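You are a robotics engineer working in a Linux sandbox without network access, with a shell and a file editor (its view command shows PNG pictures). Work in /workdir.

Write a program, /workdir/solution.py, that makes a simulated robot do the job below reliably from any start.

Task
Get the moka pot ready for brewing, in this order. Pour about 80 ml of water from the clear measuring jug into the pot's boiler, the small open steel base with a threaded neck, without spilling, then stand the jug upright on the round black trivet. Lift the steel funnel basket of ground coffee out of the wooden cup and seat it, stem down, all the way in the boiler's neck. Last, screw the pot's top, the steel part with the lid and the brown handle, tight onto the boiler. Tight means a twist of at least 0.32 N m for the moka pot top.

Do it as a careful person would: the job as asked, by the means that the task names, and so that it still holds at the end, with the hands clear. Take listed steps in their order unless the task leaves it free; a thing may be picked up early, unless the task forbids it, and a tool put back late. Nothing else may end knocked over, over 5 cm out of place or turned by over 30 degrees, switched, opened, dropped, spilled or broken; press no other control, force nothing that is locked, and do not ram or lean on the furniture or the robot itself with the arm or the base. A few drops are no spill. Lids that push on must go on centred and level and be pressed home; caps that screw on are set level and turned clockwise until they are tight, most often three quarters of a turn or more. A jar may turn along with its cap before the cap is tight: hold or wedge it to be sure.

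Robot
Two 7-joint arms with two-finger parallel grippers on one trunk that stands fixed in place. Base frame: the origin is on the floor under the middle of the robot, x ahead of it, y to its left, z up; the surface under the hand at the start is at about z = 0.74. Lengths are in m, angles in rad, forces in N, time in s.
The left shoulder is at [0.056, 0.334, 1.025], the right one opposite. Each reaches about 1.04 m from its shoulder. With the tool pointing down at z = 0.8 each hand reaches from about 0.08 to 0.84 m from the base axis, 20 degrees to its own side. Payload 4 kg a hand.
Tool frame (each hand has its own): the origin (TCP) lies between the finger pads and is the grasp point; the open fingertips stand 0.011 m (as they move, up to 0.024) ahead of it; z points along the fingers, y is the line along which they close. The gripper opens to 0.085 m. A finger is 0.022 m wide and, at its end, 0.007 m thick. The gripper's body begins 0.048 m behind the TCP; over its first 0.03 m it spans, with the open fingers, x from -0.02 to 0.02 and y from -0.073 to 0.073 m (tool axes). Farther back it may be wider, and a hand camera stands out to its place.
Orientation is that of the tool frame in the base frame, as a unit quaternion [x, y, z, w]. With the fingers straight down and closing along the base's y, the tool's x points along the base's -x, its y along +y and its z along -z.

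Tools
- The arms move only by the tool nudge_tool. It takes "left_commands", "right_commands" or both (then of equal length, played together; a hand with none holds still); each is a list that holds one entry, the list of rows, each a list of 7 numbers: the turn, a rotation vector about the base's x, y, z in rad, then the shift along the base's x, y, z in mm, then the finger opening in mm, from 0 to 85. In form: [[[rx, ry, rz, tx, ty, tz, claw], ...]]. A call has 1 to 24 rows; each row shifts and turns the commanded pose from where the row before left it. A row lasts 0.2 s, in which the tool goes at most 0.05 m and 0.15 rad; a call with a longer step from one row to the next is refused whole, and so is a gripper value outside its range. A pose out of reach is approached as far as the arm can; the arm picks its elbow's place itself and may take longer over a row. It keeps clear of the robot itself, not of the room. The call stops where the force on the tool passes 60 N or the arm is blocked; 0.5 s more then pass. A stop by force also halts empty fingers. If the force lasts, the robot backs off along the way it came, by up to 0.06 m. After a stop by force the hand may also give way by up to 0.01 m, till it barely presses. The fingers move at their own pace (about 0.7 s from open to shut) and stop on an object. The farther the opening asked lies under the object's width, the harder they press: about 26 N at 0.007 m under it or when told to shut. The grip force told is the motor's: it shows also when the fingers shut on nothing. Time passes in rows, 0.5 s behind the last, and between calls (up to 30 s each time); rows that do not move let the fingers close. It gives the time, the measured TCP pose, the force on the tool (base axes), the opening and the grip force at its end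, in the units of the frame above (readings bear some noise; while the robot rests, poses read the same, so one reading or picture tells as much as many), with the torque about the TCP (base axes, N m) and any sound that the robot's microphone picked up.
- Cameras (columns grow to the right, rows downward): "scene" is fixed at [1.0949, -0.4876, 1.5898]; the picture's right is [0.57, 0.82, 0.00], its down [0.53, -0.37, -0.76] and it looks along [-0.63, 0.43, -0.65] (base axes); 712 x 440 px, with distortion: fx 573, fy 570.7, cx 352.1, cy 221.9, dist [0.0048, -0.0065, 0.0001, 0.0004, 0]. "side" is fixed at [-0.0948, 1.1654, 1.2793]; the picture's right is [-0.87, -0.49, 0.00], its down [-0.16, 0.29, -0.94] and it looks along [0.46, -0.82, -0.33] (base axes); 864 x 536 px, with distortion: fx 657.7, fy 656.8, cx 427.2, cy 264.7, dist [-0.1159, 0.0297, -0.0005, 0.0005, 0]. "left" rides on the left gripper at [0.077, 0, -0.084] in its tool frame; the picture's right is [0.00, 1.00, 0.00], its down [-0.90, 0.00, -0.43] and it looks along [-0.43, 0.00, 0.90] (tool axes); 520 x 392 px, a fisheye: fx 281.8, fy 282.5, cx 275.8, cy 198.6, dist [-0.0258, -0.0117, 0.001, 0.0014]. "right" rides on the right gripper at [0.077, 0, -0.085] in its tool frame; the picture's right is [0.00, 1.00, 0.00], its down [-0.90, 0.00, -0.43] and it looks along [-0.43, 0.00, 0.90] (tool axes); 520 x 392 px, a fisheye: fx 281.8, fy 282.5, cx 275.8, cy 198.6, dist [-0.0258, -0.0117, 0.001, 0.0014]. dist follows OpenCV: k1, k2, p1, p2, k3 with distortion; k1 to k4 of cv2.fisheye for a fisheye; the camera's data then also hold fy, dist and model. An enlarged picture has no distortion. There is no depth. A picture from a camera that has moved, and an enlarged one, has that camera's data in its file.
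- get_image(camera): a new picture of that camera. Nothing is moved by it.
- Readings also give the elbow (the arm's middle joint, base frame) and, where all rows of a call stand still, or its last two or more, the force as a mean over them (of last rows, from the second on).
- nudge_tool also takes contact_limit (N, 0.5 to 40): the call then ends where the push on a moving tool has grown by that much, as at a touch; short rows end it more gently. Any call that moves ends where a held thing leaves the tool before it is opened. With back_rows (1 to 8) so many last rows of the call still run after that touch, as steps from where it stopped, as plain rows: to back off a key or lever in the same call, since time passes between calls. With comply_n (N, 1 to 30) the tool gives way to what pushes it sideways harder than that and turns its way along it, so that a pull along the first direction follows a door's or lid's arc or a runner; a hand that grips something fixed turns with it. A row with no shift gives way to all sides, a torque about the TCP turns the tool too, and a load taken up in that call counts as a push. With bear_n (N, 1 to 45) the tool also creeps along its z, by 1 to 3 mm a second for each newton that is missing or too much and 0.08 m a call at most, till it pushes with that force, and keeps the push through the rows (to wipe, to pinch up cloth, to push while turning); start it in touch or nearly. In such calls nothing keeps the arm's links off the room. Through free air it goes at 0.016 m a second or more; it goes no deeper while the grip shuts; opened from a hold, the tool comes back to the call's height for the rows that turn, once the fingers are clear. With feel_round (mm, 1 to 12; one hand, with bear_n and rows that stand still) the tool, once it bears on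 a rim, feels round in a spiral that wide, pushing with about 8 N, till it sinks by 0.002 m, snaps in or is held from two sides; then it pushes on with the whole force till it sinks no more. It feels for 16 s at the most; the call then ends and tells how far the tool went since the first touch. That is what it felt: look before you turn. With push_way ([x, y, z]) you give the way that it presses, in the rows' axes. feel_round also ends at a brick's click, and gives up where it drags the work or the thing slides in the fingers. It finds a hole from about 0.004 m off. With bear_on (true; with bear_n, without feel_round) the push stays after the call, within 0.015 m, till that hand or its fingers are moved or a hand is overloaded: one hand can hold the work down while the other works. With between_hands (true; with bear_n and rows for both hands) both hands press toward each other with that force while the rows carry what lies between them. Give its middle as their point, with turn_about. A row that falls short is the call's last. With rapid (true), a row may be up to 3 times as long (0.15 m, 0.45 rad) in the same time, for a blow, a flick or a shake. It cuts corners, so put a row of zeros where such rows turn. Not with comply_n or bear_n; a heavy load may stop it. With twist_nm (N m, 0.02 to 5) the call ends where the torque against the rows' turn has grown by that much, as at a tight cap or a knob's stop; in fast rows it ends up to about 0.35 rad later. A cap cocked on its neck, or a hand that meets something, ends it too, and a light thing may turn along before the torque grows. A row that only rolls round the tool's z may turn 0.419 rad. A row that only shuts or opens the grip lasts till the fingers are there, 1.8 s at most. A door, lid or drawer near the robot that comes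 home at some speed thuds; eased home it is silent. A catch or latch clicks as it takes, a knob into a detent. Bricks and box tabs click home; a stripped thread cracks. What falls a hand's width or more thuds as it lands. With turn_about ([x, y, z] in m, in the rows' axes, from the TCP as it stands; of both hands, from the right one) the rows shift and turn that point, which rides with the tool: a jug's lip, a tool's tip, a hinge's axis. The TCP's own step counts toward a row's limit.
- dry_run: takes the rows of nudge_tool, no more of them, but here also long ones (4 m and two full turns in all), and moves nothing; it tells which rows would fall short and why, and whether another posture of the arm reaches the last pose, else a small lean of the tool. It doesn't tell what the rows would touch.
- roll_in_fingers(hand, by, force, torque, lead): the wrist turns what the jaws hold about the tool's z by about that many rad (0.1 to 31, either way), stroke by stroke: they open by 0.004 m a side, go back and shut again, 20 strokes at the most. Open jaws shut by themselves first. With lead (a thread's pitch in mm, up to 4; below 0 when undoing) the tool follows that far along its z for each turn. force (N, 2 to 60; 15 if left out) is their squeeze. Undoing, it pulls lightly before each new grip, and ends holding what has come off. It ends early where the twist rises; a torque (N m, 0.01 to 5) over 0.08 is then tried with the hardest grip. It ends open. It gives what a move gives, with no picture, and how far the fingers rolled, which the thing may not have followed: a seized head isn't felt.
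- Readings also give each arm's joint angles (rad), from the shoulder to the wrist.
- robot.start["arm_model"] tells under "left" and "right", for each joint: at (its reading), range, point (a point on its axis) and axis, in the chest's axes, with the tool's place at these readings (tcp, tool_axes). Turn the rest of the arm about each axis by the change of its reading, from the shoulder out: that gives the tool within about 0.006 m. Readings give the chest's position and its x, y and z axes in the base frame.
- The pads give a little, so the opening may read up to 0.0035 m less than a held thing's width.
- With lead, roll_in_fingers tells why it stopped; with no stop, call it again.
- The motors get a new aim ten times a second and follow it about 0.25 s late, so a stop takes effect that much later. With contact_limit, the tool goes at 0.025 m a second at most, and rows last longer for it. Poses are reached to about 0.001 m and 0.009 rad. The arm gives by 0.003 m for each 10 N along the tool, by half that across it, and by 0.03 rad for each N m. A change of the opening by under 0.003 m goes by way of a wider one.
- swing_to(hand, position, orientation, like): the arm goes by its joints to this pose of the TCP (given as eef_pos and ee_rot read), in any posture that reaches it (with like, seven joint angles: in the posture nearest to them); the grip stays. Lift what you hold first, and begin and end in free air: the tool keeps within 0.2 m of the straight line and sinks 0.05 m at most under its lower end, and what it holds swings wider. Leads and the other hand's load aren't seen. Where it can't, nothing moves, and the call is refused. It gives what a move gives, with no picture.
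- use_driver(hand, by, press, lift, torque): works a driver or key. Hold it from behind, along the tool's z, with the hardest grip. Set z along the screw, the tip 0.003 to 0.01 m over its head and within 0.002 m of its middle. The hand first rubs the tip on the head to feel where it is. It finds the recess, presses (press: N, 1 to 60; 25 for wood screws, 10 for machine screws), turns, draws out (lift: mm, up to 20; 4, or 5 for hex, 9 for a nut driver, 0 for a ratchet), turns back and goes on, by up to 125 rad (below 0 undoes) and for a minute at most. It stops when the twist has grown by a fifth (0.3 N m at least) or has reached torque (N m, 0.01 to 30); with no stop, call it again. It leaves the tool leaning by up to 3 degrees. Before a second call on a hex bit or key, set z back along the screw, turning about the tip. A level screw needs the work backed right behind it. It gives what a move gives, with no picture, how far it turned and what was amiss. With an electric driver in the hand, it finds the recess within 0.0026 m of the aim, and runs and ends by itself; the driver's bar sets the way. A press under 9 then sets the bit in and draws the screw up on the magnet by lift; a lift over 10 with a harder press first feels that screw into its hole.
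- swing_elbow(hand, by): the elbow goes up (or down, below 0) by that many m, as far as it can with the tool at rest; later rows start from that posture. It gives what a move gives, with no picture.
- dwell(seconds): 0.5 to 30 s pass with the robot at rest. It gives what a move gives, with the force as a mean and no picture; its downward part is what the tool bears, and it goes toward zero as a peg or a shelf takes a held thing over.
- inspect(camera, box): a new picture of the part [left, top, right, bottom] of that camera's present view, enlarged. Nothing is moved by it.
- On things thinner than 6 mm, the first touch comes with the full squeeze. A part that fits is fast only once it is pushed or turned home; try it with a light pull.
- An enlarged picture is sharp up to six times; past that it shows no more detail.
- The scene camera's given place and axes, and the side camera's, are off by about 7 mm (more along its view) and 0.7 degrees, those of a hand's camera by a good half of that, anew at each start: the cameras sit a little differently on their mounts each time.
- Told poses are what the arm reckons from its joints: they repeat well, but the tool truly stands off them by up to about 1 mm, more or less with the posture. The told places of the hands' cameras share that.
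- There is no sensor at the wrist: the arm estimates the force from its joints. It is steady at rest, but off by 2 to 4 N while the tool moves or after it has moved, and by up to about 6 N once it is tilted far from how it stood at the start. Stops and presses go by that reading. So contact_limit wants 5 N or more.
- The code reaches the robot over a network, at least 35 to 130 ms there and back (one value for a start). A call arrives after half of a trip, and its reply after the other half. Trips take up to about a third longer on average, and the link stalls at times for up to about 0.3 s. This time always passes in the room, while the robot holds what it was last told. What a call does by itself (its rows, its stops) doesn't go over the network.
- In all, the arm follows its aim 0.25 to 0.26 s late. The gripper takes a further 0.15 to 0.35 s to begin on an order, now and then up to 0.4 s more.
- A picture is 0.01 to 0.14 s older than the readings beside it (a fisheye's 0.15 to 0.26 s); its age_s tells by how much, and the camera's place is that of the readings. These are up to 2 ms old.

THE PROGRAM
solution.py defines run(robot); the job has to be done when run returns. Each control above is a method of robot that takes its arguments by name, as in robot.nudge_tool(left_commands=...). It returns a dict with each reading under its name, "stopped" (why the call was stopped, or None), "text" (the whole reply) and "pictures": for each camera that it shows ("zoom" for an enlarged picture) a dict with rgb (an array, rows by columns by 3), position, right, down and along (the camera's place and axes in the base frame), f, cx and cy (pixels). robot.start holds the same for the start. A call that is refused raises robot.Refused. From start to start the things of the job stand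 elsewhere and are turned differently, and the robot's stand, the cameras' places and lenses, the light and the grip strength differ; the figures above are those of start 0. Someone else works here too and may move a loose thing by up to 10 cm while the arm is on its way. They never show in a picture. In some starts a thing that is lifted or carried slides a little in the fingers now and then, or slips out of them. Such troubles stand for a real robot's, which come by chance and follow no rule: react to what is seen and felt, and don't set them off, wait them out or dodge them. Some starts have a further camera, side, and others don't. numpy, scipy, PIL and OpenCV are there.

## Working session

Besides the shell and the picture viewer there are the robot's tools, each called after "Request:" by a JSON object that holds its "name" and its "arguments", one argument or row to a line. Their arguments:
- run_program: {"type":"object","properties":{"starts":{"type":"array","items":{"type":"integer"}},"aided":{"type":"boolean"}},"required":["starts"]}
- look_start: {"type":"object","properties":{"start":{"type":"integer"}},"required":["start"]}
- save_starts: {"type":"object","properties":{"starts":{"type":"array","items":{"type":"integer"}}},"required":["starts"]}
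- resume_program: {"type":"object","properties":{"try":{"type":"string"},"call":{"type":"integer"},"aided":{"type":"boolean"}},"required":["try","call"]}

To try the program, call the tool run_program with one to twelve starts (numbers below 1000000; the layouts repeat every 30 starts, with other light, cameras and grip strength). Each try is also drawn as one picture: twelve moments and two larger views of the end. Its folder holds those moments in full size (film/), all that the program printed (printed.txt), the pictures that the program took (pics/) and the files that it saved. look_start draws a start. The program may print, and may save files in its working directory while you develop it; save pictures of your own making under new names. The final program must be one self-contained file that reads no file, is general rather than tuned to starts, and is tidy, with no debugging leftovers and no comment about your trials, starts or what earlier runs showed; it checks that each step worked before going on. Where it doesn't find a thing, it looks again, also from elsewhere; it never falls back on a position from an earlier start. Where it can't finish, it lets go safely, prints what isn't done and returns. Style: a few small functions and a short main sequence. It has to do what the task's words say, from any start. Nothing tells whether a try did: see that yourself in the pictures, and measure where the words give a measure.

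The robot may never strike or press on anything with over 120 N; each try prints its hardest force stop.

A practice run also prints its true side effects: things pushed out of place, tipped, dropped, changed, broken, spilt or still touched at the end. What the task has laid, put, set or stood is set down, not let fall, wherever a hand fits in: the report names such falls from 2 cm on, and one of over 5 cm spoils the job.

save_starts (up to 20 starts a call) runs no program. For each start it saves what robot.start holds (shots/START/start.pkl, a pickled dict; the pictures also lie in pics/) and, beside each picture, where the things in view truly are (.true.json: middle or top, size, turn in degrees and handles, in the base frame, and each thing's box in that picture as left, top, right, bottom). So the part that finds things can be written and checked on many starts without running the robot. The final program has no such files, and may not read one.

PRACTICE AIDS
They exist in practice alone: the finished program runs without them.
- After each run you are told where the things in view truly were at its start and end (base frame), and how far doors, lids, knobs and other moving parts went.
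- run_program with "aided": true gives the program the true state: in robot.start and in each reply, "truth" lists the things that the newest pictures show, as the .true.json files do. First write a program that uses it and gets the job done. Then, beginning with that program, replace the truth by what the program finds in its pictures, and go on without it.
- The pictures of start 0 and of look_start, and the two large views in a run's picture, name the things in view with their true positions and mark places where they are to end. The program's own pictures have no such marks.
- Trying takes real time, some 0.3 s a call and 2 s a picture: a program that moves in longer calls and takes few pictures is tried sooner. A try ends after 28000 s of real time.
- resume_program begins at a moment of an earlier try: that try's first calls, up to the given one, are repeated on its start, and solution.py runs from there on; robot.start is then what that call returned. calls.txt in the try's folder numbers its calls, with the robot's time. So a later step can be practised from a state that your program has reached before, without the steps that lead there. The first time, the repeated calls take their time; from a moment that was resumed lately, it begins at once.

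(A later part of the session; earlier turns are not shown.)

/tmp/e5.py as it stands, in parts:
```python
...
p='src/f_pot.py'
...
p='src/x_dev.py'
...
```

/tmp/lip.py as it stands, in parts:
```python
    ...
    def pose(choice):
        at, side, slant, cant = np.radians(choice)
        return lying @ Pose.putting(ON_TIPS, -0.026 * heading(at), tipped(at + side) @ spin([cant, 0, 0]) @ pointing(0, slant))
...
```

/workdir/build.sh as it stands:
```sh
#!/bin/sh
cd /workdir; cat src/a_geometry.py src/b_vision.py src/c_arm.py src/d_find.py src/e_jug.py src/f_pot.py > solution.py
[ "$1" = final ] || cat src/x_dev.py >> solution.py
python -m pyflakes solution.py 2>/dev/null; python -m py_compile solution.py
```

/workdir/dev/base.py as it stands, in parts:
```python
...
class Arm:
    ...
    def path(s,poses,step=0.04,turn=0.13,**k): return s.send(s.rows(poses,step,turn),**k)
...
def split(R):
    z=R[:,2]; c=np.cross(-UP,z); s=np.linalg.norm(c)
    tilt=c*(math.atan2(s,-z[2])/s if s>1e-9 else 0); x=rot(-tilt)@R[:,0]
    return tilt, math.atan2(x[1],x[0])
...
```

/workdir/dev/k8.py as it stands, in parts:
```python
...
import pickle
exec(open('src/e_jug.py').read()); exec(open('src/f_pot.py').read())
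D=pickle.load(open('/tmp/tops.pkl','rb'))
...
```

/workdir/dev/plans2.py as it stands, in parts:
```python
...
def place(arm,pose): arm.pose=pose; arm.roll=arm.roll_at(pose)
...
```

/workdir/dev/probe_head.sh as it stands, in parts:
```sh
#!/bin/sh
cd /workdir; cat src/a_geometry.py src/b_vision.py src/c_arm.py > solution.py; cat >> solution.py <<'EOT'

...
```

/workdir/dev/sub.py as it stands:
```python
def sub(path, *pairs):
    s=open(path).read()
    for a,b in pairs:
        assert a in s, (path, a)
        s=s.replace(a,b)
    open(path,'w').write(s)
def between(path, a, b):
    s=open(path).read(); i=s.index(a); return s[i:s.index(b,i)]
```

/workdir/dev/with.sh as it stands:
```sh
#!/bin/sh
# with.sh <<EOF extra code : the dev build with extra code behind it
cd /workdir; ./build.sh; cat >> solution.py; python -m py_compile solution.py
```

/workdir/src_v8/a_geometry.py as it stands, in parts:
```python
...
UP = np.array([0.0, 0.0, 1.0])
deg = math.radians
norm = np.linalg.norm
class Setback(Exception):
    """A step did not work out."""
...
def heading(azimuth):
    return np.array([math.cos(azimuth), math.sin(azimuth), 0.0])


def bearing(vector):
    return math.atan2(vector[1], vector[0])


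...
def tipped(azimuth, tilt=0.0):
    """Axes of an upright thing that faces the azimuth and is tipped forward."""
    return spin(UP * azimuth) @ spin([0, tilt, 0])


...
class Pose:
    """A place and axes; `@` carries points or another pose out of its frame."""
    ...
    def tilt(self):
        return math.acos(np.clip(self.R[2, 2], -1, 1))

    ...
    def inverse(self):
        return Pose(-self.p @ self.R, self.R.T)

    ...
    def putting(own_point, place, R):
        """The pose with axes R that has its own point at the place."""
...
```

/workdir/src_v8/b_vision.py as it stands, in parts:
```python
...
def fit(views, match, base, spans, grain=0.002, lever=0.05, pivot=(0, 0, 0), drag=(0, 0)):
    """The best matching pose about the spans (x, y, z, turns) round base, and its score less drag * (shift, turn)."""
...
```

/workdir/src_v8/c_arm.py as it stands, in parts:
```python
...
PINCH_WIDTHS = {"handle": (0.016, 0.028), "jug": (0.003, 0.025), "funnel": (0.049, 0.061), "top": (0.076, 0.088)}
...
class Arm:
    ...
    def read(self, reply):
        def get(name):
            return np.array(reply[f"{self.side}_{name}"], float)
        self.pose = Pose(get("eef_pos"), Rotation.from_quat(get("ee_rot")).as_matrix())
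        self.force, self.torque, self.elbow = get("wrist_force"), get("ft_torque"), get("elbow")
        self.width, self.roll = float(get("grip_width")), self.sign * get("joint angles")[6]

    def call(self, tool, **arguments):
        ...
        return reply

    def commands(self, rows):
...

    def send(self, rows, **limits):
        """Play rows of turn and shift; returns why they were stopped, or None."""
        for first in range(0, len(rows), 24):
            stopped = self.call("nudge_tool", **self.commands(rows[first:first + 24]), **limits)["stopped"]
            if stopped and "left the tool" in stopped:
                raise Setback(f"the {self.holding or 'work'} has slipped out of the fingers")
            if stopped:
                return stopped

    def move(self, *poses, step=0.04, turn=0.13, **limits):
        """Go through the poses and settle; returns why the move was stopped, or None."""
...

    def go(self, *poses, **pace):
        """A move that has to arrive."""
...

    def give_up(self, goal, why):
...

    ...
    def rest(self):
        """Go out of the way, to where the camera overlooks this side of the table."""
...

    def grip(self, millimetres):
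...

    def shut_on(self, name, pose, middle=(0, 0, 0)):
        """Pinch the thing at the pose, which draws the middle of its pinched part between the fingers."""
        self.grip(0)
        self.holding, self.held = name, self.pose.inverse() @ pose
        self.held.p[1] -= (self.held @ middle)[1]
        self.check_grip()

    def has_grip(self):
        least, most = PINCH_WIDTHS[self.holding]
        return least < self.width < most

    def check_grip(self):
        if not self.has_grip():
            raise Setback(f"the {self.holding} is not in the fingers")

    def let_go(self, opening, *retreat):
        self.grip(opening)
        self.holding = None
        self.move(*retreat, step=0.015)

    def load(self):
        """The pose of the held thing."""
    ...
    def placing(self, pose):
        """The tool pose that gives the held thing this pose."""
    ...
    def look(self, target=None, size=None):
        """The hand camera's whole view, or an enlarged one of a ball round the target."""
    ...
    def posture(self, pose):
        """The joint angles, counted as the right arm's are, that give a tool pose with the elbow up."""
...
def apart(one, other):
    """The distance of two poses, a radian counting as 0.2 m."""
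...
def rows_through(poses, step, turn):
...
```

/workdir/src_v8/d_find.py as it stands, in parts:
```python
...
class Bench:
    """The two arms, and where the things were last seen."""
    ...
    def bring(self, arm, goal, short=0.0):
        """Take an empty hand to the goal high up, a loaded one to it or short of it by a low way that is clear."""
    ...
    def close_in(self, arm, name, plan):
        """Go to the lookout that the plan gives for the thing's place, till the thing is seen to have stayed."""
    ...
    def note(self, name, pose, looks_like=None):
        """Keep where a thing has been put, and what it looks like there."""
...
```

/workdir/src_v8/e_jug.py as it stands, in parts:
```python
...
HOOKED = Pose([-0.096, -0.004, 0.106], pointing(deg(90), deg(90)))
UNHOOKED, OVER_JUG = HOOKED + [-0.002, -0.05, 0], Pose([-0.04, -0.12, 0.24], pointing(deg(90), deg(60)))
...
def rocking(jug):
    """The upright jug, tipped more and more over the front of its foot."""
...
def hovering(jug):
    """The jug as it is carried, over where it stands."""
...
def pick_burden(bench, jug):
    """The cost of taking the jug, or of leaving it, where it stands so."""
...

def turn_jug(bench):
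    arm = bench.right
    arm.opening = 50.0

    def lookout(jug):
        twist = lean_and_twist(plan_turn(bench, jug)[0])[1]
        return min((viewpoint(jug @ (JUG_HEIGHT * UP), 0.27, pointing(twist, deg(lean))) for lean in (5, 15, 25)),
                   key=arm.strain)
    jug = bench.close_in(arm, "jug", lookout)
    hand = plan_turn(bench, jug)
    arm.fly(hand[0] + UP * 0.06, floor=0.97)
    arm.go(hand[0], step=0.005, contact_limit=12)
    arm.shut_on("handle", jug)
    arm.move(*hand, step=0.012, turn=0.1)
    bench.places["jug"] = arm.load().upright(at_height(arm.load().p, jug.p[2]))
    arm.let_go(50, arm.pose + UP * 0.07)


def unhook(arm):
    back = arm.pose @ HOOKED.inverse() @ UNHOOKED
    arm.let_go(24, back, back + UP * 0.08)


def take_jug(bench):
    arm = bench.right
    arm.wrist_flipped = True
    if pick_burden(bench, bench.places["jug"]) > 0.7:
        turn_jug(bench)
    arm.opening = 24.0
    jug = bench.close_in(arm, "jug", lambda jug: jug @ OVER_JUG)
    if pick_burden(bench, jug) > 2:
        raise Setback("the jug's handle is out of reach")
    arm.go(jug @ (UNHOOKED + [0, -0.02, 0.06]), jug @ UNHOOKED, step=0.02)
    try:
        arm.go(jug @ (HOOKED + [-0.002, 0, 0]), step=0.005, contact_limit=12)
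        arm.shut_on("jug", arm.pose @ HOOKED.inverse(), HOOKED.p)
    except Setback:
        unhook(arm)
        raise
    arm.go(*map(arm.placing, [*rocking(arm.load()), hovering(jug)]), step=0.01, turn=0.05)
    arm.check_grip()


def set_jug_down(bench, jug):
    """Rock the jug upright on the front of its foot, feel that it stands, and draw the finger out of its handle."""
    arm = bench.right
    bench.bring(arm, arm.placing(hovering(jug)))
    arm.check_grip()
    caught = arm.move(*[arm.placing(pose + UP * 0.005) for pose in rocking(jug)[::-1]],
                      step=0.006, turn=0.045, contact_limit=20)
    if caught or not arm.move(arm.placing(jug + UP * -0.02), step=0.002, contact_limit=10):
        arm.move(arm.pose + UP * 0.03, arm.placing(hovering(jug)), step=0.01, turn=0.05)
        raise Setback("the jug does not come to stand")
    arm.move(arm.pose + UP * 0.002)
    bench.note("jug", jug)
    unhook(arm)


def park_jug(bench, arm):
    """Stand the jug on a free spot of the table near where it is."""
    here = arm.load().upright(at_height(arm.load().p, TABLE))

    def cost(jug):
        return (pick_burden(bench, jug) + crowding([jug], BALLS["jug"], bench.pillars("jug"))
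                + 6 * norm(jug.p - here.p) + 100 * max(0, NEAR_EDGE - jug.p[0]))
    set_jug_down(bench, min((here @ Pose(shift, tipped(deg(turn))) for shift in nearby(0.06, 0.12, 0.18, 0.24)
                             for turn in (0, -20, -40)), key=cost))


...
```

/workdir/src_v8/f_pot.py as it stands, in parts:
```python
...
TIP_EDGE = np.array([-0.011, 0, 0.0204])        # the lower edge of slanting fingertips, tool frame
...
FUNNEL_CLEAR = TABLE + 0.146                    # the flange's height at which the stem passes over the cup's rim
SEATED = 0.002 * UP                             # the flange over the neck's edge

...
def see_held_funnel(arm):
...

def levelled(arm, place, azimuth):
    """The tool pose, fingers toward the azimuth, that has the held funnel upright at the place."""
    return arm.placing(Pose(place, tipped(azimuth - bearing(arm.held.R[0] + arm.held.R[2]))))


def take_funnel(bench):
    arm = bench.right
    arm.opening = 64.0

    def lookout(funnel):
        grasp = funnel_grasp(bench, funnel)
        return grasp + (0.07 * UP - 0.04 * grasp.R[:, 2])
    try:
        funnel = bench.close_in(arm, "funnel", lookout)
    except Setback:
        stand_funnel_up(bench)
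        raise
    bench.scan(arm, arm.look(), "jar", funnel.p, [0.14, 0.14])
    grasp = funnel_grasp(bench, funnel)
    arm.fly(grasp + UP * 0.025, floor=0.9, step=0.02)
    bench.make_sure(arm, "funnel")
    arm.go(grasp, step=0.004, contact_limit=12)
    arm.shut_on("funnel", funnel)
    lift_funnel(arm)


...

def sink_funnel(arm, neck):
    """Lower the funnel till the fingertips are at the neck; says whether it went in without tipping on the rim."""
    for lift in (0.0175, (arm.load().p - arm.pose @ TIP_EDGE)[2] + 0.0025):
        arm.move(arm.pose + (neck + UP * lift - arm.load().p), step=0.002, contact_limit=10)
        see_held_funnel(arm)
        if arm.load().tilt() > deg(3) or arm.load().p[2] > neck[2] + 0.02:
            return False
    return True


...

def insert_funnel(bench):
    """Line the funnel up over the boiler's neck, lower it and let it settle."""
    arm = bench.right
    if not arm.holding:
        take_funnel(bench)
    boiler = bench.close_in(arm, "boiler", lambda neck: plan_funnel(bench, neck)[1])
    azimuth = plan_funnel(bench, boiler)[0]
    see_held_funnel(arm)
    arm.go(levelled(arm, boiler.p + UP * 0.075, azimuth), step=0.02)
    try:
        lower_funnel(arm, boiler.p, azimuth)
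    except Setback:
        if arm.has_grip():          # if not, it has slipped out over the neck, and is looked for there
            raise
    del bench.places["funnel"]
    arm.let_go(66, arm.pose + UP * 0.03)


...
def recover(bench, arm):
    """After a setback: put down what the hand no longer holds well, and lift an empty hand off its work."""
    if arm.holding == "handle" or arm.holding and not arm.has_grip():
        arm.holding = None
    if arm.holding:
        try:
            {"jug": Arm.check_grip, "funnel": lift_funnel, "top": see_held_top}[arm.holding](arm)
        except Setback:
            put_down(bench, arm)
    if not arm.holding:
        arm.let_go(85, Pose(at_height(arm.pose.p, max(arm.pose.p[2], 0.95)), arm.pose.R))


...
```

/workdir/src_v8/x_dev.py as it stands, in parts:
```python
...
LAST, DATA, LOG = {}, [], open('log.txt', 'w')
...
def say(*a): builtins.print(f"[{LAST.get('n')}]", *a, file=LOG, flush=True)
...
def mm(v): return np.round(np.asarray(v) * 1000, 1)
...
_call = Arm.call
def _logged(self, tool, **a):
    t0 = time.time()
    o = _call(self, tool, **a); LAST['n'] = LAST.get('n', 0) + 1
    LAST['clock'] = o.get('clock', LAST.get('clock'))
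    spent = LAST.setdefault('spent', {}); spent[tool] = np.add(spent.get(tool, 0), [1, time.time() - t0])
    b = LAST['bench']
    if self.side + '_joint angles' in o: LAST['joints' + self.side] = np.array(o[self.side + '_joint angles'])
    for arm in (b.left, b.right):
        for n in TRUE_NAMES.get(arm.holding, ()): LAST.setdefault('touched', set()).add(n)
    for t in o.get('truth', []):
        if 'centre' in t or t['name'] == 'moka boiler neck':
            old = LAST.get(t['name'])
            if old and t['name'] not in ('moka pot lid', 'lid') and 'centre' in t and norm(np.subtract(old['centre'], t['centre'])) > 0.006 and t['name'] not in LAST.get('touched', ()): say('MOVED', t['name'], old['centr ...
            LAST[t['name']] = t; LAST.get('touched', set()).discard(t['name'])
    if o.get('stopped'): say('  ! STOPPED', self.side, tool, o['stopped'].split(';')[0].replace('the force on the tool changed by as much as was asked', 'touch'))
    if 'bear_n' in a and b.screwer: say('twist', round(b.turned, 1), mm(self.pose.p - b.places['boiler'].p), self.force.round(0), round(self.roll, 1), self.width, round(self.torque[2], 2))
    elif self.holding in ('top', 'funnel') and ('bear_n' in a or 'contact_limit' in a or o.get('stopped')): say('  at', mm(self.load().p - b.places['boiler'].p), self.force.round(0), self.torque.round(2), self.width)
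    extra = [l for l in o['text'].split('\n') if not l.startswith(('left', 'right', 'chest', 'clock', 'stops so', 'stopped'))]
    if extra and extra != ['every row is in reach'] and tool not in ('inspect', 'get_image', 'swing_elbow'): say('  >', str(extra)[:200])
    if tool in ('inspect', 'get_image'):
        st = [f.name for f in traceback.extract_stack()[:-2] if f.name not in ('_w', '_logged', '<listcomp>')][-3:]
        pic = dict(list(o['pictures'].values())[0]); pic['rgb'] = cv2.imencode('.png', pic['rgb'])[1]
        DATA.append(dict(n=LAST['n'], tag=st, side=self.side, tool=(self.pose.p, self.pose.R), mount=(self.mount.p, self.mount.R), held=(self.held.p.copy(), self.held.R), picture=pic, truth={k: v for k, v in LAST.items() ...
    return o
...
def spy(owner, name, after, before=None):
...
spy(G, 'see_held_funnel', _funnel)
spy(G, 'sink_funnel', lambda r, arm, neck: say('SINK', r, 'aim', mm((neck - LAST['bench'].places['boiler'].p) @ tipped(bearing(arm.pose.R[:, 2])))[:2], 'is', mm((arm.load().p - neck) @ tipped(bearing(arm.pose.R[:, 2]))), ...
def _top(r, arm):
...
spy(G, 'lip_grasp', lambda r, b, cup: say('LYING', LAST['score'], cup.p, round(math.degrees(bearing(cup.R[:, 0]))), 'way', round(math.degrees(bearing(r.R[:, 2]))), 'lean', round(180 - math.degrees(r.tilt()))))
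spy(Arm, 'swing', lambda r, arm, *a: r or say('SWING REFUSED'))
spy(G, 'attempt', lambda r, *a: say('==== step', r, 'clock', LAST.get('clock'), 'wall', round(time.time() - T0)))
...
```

```bash
cd /workdir; dev/with.sh <<'EOF'
def _run(robot):
    robot.start['pictures'] = {s: robot.get_image(camera=s)['pictures'][s] for s in ('left', 'right')}
    b = Bench(robot); arm = b.right; arm.wrist_flipped = True; arm.opening = 0.0
    P = builtins.print
    def show(tag): P(tag, arm.pose.p, arm.pose.R[:, 2], arm.force, LAST.get('jointsright', np.array(robot.start['right_joint angles'])), arm.elbow, arm.posture(arm.pose))
    show('start')
    for i in range(3):
        rows = rows_through([arm.pose, arm.pose + UP * -0.008], 0.002, 1)
        P(robot.dry_run(**arm.commands(rows))['text'])
        r = arm.call('nudge_tool', **arm.commands(rows), contact_limit=10); P(r['stopped'], [l for l in r['text'].split('\n') if not l.startswith(('left', 'right', 'chest', 'clock'))]); show(i)
    P(b.left.pose.p, b.left.elbow)
EOF
```

```text
(no output)
```

Request:
{"name": "resume_program", "arguments": {
  "try": "057_start329",
  "call": 140,
  "aided": true
}}

```text
start 329: the program ran to its end; ended at 246 s after 8 calls; force stops 0; side effects: water jug is still touched; picture: runs/059_start329/film.png
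truly, at the start (base frame, m): measuring jug middle [0.434, -0.223, 0.812], turned 22.0 degrees; moka boiler middle [0.367, 0.195, 0.771], turned -160.0 degrees; trivet top [0.527, 0.509, 0.754], turned -99.0 degrees; coffee funnel basket middle [0.842, 0.154, 0.8], turned -33.0 degrees; moka boiler neck top [0.37, 0.196, 0.746], turned -34.0 degrees; moka pot lid middle [0.63, -0.1, 0.836], turned to -0.0 degrees (shut 0.0, open 112.0); trivet middle [0.527, 0.509, 0.747], turned -99.0 degrees; moka pot top middle [0.63, -0.081, 0.787], turned -90.0 degrees; jar lid middle [0.831, 0.258, 0.863], turned 8.0 degrees
truly, at the end (base frame, m): measuring jug middle [0.52, 0.511, 0.827], turned 151.0 degrees; moka boiler middle [0.367, 0.195, 0.771], turned -160.0 degrees; trivet top [0.527, 0.509, 0.754], turned -99.0 degrees; coffee funnel basket middle [0.842, 0.154, 0.8], turned -33.0 degrees; moka boiler neck top [0.37, 0.196, 0.746], turned -34.0 degrees; trivet middle [0.527, 0.509, 0.747], turned -99.0 degrees
truly, parts that move: moka pot lid turns from 0 (shut) to 112 (open) degrees: -0 at the start, -0 to -0 on the way, -0 at the end; frother switch slides from 0 (shut) to 8 (open) mm: 0 at the start, 0 to 0 on the way, 0 at the end; frother whisk turns from 0 (shut) to 360 (open) degrees: -0 at the start, -0 to -0 on the way, -0 at the end
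start [0.451  0.5515 0.8763] [0.4988 0.8666 0.016 ] [-2.1  3.7 -9.6] [ 1.176  1.454 -0.066  0.822 -0.199 -0.74   0.183] [0.225  0.0541 1.0741] [ 1.1992  1.4644  0.      0.7901 -0.2314 -0.7132  0.1455]
every row is in reach
None []
0 [0.4512 0.5523 0.8703] [0.4987 0.8666 0.017 ] [ -2.7   3.4 -11.2] [ 1.178  1.47  -0.065  0.806 -0.199 -0.742  0.185] [0.2248 0.0552 1.0679] [ 1.1994  1.48    0.      0.7736 -0.2316 -0.7134  0.1497]
every row is in reach
None []
1 [0.4511 0.5525 0.8643] [0.4986 0.8667 0.0173] [-3.9  3.9 -4.7] [ 1.182  1.482 -0.058  0.794 -0.201 -0.742  0.197] [0.224  0.056  1.0618] [ 1.1995  1.4935  0.      0.7618 -0.2311 -0.7153  0.1656]
every row is in reach
None []
2 [0.4502 0.5528 0.859 ] [0.4969 0.8676 0.0188] [-4.2  3.6 -2.3] [ 1.183  1.496 -0.056  0.784 -0.199 -0.747  0.197] [0.2241 0.056  1.0571] [ 1.2001  1.5059  0.      0.752  -0.2279 -0.719   0.1685]
[0.36   0.6003 1.1794] [0.083  0.3741 1.443 ]
```

```bash
cd /workdir; cat dev/sub.py; python - <<'EOF'
import sys; sys.path.insert(0, 'dev')
from sub import sub, between
s = open('src/f_pot.py').read()
a, b = s.index('def levelled('), s.index('def take_funnel(')
s = s[:a] + '''def levelled(arm, place, azimuth, tilt=0.0, own_point=(0, 0, 0)):
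    """The tool pose, fingers toward the azimuth, that has the held funnel upright or tipped forward at the place."""
    facing = Pose(R=tipped(-bearing(arm.held.R[0] + arm.held.R[2])))
    return arm.placing(Pose.putting(own_point, place, tipped(azimuth, tilt)) @ facing)


''' + s[b:]
a, b = s.index('def sink_funnel('), s.index('def insert_funnel(')
s = s[:a] + '''def dip_funnel(arm, neck, azimuth):
    """Dip the basket's front edge into the neck and push it to the wall, which centres the boiler; then right it."""
    def dipped(ahead, depth, tilt):
        edge = neck + (BASKET_EDGE[0] + ahead / 1000) * heading(azimuth) - depth / 1000 * UP
        return levelled(arm, edge, azimuth, deg(tilt), BASKET_EDGE)
    arm.move(dipped(-3, -4, 12), step=0.005, turn=0.06)
    arm.move(dipped(-3, 3, 12), dipped(1.5, 4, 12), step=0.0015)
    see_held_funnel(arm)
    arm.move(dipped(1.5, 4, 9), dipped(2.5, 4.5, 3), dipped(2.3, 6, 0), step=0.002, turn=0.03)
    spare = (arm.pose @ TIP_EDGE)[2] - neck[2] - 0.0025
    arm.move(arm.pose + UP * -spare, step=0.002, contact_limit=10)
    see_held_funnel(arm)


def lower_funnel(bench, azimuth):
    """Lower the funnel into the neck till the fingertips are at it, beginning anew if it catches on the rim."""
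    arm = bench.right
    for _ in range(4):
        neck = bench.places["boiler"].p
        arm.go(levelled(arm, neck + UP * 0.042, azimuth), step=0.005, contact_limit=10)
        see_held_funnel(arm)
        seen, score = fit([arm.look(neck, 0.045)], match_near_neck, Pose(neck, tipped(azimuth + math.pi)),
                          [0.004, 0.004, 0, 0, 0, 0], 0.001)
        neck = seen.p if score > 0.5 else neck
        dip_funnel(arm, neck, azimuth)
        bench.places["boiler"] = Pose(neck + 0.002 * heading(azimuth))
        if arm.load().tilt() < deg(4) and arm.load().p[2] < neck[2] + 0.02:
            return
        arm.move(arm.pose + UP * 0.015, step=0.004)
    raise Setback("the funnel does not go into the boiler's neck")


''' + s[b:]
s = s.replace("lower_funnel(arm, boiler.p, azimuth)", "lower_funnel(bench, azimuth)")
s = s.replace('''SEATED = 0.002 * UP ''', '''BASKET_EDGE = np.array([0.025, 0, -0.023])      # the front of the basket's lower edge, from the flange's middle
SEATED = 0.002 * UP ''')
open('src/f_pot.py', 'w').write(s)
sub('src/x_dev.py', ("spy(G, 'sink_funnel', lambda r, arm, neck: say('SINK', r,", "spy(G, 'dip_funnel', lambda r, arm, neck, az: say('SINK', "))
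sub('src/c_arm.py', ('''        self.grip(0)
        self.holding, self.held = name''', '''        self.grip(max(0, 1000 * PINCH_WIDTHS[name][0] - 4))      # the full squeeze, but no snap if the thing slips
        self.holding, self.held = name'''))
EOF
grep -n "mount" runs/057_start306/log.txt; sed -n 154,160p runs/057_start306/calls.txt
dev/with.sh <<'EOF'
def _run(robot):
    robot.start['pictures'] = {s: robot.get_image(camera=s)['pictures'][s] for s in ('left', 'right')}
    b = Bench(robot); arm = b.right; arm.wrist_flipped = True; b.lost = set()
    P = builtins.print
    arm.mount = MOUNT
    arm.holding = 'funnel'; arm.opening = 0.0
    P('force', arm.call('dwell', seconds=0.5)['right_gripper_force'], arm.width)
    arm.grip(45); P('force', arm.call('dwell', seconds=0.5)['right_gripper_force'], arm.width)
    up = np.array([0.931, 0.099, -0.352]); x = np.cross([0, 1, 0], up); x /= norm(x)
    arm.held = Pose([-0.0047, 0, 0.014], np.array([x, np.cross(up, x), up]).T)
    see_held_funnel(arm)
    b.places = {'boiler': Pose([0.38, -0.088, 0.8015])}
    azimuth = bearing(arm.pose.R[:, 2])
    for dx, dy in ((0, 0), (0, 0), (1.2, 0), (-1.2, 0), (0, 1.2), (0, -1.2), (1, 1), (-1, -1), (-1, 1), (1, -1), (0, 2), (0, -2), (2, 0), (-2, 0)):
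        neck = b.places['boiler'].p
        arm.go(levelled(arm, neck + UP * 0.042, azimuth), step=0.005, contact_limit=10)
        see_held_funnel(arm)
        seen, score = fit([arm.look(neck, 0.045)], match_near_neck, Pose(neck, tipped(azimuth + math.pi)), [0.004, 0.004, 0, 0, 0, 0], 0.001)
        moved = mm((seen.p - neck) @ tipped(azimuth))
        neck = seen.p + tipped(azimuth) @ [dx / 1000, dy / 1000, 0]
        dip_funnel(arm, neck, azimuth)
        b.places["boiler"] = Pose(neck + 0.002 * heading(azimuth))
        P((dx, dy), 'prev off', moved[:2], round(score, 2), 'tilt', round(math.degrees(arm.load().tilt()), 1), LAST['coffee funnel basket']['tilt'], 'h', mm(arm.load().p - neck)[2], arm.force.round(0), mm(arm.held.p))
        arm.move(arm.pose + UP * 0.015, step=0.004)
EOF
```

```text
def sub(path, *pairs):
    s=open(path).read()
    for a,b in pairs:
        assert a in s, (path, a)
        s=s.replace(a,b)
    open(path,'w').write(s)
def between(path, a, b):
    s=open(path).read(); i=s.index(a); return s[i:s.index(b,i)]
17:[30] mount [1.3 0.6 5.6] [-0.09 -0.05 -0.01] 0.4
27:[51] mount [-1.6  0.9 -4.6] [ 0.   -0.06  0.12] 0.3
154 259.1 s nudge_tool
155 259.3 s inspect
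156 259.4 s inspect
157 261.8 s nudge_tool
158 264.1 s nudge_tool
159 264.2 s inspect
160 264.8 s inspect
```

```bash
cd /workdir; sed -i 's/arm.mount = MOUNT/arm.mount = Pose([-0.0016, 0.0009, -0.0046], spin(np.radians([0, -0.06, 0.12])))/' solution.py; cp solution.py /tmp/dip_test.py
```

```text
(no output)
```

Request:
{"name": "resume_program", "arguments": {
  "try": "057_start306",
  "call": 157,
  "aided": true
}}

```text
start 306: the program ran to its end; ended at 461 s after 146 calls; force stops 0; side effects: moka basket is still touched; picture: runs/060_start306/film.png
truly, at the start (base frame, m): measuring jug middle [0.409, -0.455, 0.812], turned -24.0 degrees; moka boiler middle [0.379, -0.085, 0.771], turned 106.0 degrees; trivet top [0.418, 0.17, 0.754], turned 85.0 degrees; coffee funnel basket middle [0.792, 0.104, 0.8], turned -33.0 degrees; moka boiler neck top [0.38, -0.088, 0.746], turned -127.0 degrees; trivet middle [0.418, 0.17, 0.747], turned 85.0 degrees; moka pot lid middle [0.58, -0.15, 0.836], turned to -0.0 degrees (shut 0.0, open 112.0); moka pot top middle [0.58, -0.131, 0.787], turned -90.0 degrees; steel measuring spoon middle [0.587, -0.333, 0.743], turned 75.0 degrees; jar lid middle [0.781, 0.208, 0.863], turned 8.0 degrees; frother switch middle [0.575, -0.56, 0.769], slid to 0.0 (shut 0.0, open 0.008); teaspoon middle [0.645, -0.44, 0.747], turned -80.0 degrees; battery milk frother middle [0.575, -0.549, 0.753], turned -90.0 degrees
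truly, at the end (base frame, m): measuring jug middle [0.403, 0.17, 0.827], turned 178.0 degrees; moka boiler middle [0.377, -0.058, 0.771], turned 103.0 degrees; trivet top [0.418, 0.17, 0.754], turned 85.0 degrees; coffee funnel basket middle [0.378, -0.06, 0.802], turned -9.0 degrees; moka boiler neck top [0.378, -0.061, 0.746], turned -130.0 degrees; moka pot lid middle [0.58, -0.15, 0.836], turned to -0.0 degrees (shut 0.0, open 112.0); moka pot top middle [0.58, -0.131, 0.787], turned -90.0 degrees; trivet middle [0.418, 0.17, 0.747], turned 85.0 degrees; steel measuring spoon middle [0.587, -0.333, 0.743], turned 75.0 degrees
truly, parts that move: moka pot lid turns from 0 (shut) to 112 (open) degrees: -0 at the start, -0 to -0 on the way, -0 at the end; frother switch slides from 0 (shut) to 8 (open) mm: 0 at the start, 0 to 0 on the way, 0 at the end; frother whisk turns from 0 (shut) to 360 (open) degrees: -0 at the start, -0 to -0 on the way, -0 at the end; mill crank turns from 0 (shut) to 360 (open) degrees: -0 at the start, -0 to -0 on the way, -0 at the end
force 27.0 0.0543
force 26.6 0.0543
(0, 0) prev off [0.3 0. ] 0.69 tilt 0.0 1 h 11.7 [2. 2. 6.] [-4.9  0.1 13.7]
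(0, 0) prev off [0.1 0.1] 0.67 tilt 0.0 1 h 11.2 [2. 3. 6.] [-5.5 -0.1 14.4]
(1.2, 0) prev off [0. 0.] 0.65 tilt 0.0 0 h 12.0 [2. 2. 7.] [-6.2 -0.3 13.4]
(-1.2, 0) prev off [ 0.3 -0.3] 0.71 tilt 0.0 0 h 12.2 [2. 1. 8.] [-5.7 -0.1 13.5]
(0, 1.2) prev off [-0.1  0.2] 0.7 tilt 0.0 1 h 13.0 [3. 1. 4.] [-7.   0.1 13.9]
(0, -1.2) prev off [-0.4  0.2] 0.65 tilt 0.0 0 h 12.8 [2. 3. 3.] [-6.8 -0.  13.9]
(1, 1) prev off [-0.1  0. ] 0.63 tilt 0.0 1 h 12.7 [2. 3. 4.] [-7.2  0.2 14. ]
(-1, -1) prev off [-0.4 -0.1] 0.66 tilt 0.0 0 h 13.0 [2. 3. 5.] [-7.   0.1 13.7]
(-1, 1) prev off [0.2 0.6] 0.58 tilt 0.0 1 h 12.8 [2. 3. 3.] [-7.1  0.  13.7]
(1, -1) prev off [ 0.3 -0.3] 0.63 tilt 0.0 1 h 13.0 [2. 2. 5.] [-7.1  0.  13.4]
(0, 2) prev off [-0.5  0.3] 0.66 tilt 0.0 1 h 13.1 [1. 2. 3.] [-6.8 -0.3 13.8]
(0, -2) prev off [-0.6 -0.4] 0.63 tilt 0.0 1 h 13.4 [2. 2. 4.] [-7.   0.1 13.6]
(2, 0) prev off [ 0.4 -0.2] 0.59 tilt 1.0 0 h 12.8 [2. 3. 4.] [-7.2 -0.  13.6]
(-2, 0) prev off [-0.1 -0.5] 0.64 tilt 0.8 1 h 12.7 [2. 2. 4.] [-7.3 -0.2 13.9]
```

```bash
cd /workdir; python - <<'EOF'
import sys; sys.path.insert(0, 'dev')
from sub import sub, between
sub('src/e_jug.py',
(between('src/e_jug.py', 'def unhook(arm):', 'def take_jug'), '''def unhook(arm):
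    """Draw the finger out of the handle and rise; where it does not come out, keep hold of the jug."""
    back = arm.pose @ HOOKED.inverse() @ UNHOOKED
    arm.grip(24)
    try:
        arm.go(back, step=0.015)
    except Setback:
        arm.shut_on("jug", arm.pose @ HOOKED.inverse(), HOOKED.p)
        raise
    arm.holding = None
    arm.move(back + UP * 0.08, step=0.015)


'''),
('''        turn_jug(bench)
    arm.opening = 24.0
    jug = bench.close_in(arm, "jug", lambda jug: jug @ OVER_JUG)
    if pick_burden(bench, jug) > 2:
''', '''        turn_jug(bench)
    arm.opening = 24.0
    arm.rest()
    jug = bench.close_in(arm, "jug", lambda jug: jug @ OVER_JUG)
    if pick_burden(bench, jug) > 2 or arm.joints[5] > 0:
'''),
(between('src/e_jug.py', 'def set_jug_down', 'def park_jug'), '''def set_jug_down(bench, jug):
    """Rock the jug upright on the front of its foot, lower it till it stands, and draw the finger out of its handle."""
    arm = bench.right
    bench.bring(arm, arm.placing(hovering(jug)))
    arm.check_grip()
    standing = arm.placing(jug)
    standing.p[2] = min(standing.p[2], (jug @ HOOKED).p[2]) - 0.012
    if not arm.move(*[arm.placing(pose + UP * 0.005) for pose in rocking(jug)[::-1]],
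                    step=0.006, turn=0.045, contact_limit=20):
        arm.move(standing, step=0.002, contact_limit=10)
    if apart(arm.pose, standing) > 0.03 or arm.load().tilt() > deg(5):
        arm.move(arm.pose + UP * 0.03, arm.placing(hovering(jug)), step=0.01, turn=0.05)
        arm.give_up(jug @ HOOKED, "the jug does not come to stand")
    arm.move(arm.pose + UP * 0.002)
    bench.note("jug", jug)
    unhook(arm)


'''))
sub('src/c_arm.py', ('''        self.width, self.roll = float(get("grip_width")), self.sign * get("joint angles")[6]
''', '''        self.joints = get("joint angles") * np.resize([self.sign, 1], 7)      # counted as the right arm's are
        self.width, self.roll = float(get("grip_width")), self.joints[6]
'''))
sub('src/x_dev.py', ("spy(Arm, 'swing', lambda r, arm, *a: r or say('SWING REFUSED'))", ""),
("    o = _call(self, tool, **a); LAST['n']", "    try: o = _call(self, tool, **a)\n    except self.robot.Refused as e: say('REFUSED', tool, str(e)[:200]); raise\n    LAST['n']"))
EOF
grep -n "STOPPED" runs/057_start3{01,03,13,18,22,06,10}/log.txt | head -30
```

```text
runs/057_start301/log.txt:75:[140]   ! STOPPED right nudge_tool stopped in row 12 (right hand): touch
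runs/057_start301/log.txt:107:[195]   ! STOPPED right nudge_tool stopped in row 9 (right hand): touch
runs/057_start303/log.txt:77:[145]   ! STOPPED right nudge_tool stopped in row 9 (right hand): touch
runs/057_start303/log.txt:109:[199]   ! STOPPED right nudge_tool stopped in row 13 (right hand): touch
runs/057_start313/log.txt:74:[142]   ! STOPPED right nudge_tool stopped in row 7 (right hand): touch
runs/057_start313/log.txt:106:[197]   ! STOPPED right nudge_tool stopped in row 13 (right hand): touch
runs/057_start318/log.txt:77:[143]   ! STOPPED right nudge_tool stopped in row 9 (right hand): touch
runs/057_start318/log.txt:113:[203]   ! STOPPED right nudge_tool stopped in row 12 (right hand): touch
runs/057_start322/log.txt:80:[146]   ! STOPPED right nudge_tool stopped in row 10 (right hand): touch
runs/057_start322/log.txt:108:[195]   ! STOPPED right nudge_tool stopped in row 8 (right hand): the held thing left the tool
runs/057_start322/log.txt:119:[217]   ! STOPPED right nudge_tool stopped in row 8 (right hand): the held thing left the tool
runs/057_start306/log.txt:71:[133]   ! STOPPED right nudge_tool stopped in row 8 (right hand): touch
runs/057_start306/log.txt:98:[174]   ! STOPPED right nudge_tool stopped in row 4 (right hand): touch
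runs/057_start306/log.txt:107:[182]   ! STOPPED right nudge_tool stopped in row 4 (right hand): touch
runs/057_start306/log.txt:112:[187]   ! STOPPED right nudge_tool stopped in row 6 (right hand): the held thing left the tool
runs/057_start310/log.txt:71:[134]   ! STOPPED right nudge_tool stopped in row 11 (right hand): touch
runs/057_start310/log.txt:80:[155]   ! STOPPED right nudge_tool stopped in row 17 (right hand): the held thing left the tool
```

```bash
cd /workdir; python - <<'EOF'
import sys; sys.path.insert(0, 'dev')
from sub import sub, between
sub('src/c_arm.py',
('''                raise Setback(f"the {self.holding or 'work'} has slipped out of the fingers")
''', '''                self.check_grip()
                raise Setback("the work has slipped")
'''),
(between('src/c_arm.py', '    def has_grip(self):', '    def let_go'), '''    def check_grip(self):
        name = self.holding
        if name and not PINCH_WIDTHS[name][0] < self.width < PINCH_WIDTHS[name][1]:
            self.holding = None
            raise Setback(f"the {name} is not in the fingers")

'''))
sub('src/f_pot.py',
('''        if arm.has_grip():          # if not''', '''        if arm.holding:             # if not'''),
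('''    if arm.holding == "handle" or arm.holding and not arm.has_grip():
        arm.holding = None
''', '''    if arm.holding == "handle":
        arm.holding = None
'''))
EOF
grep -n "has_grip" src/*.py; ./build.sh; awk 'length>120' solution.py | head -3 | cut -c1-80
```

```text
        if name == 'top': t = LAST['moka pot top']; return np.array(t['centre'])
TRUE_NAMES = {'jug': ('measuring jug',), 'handle': ('measuring jug',), 'funnel':
            if old and t['name'] not in ('moka pot lid', 'lid') and 'centre' in 
```

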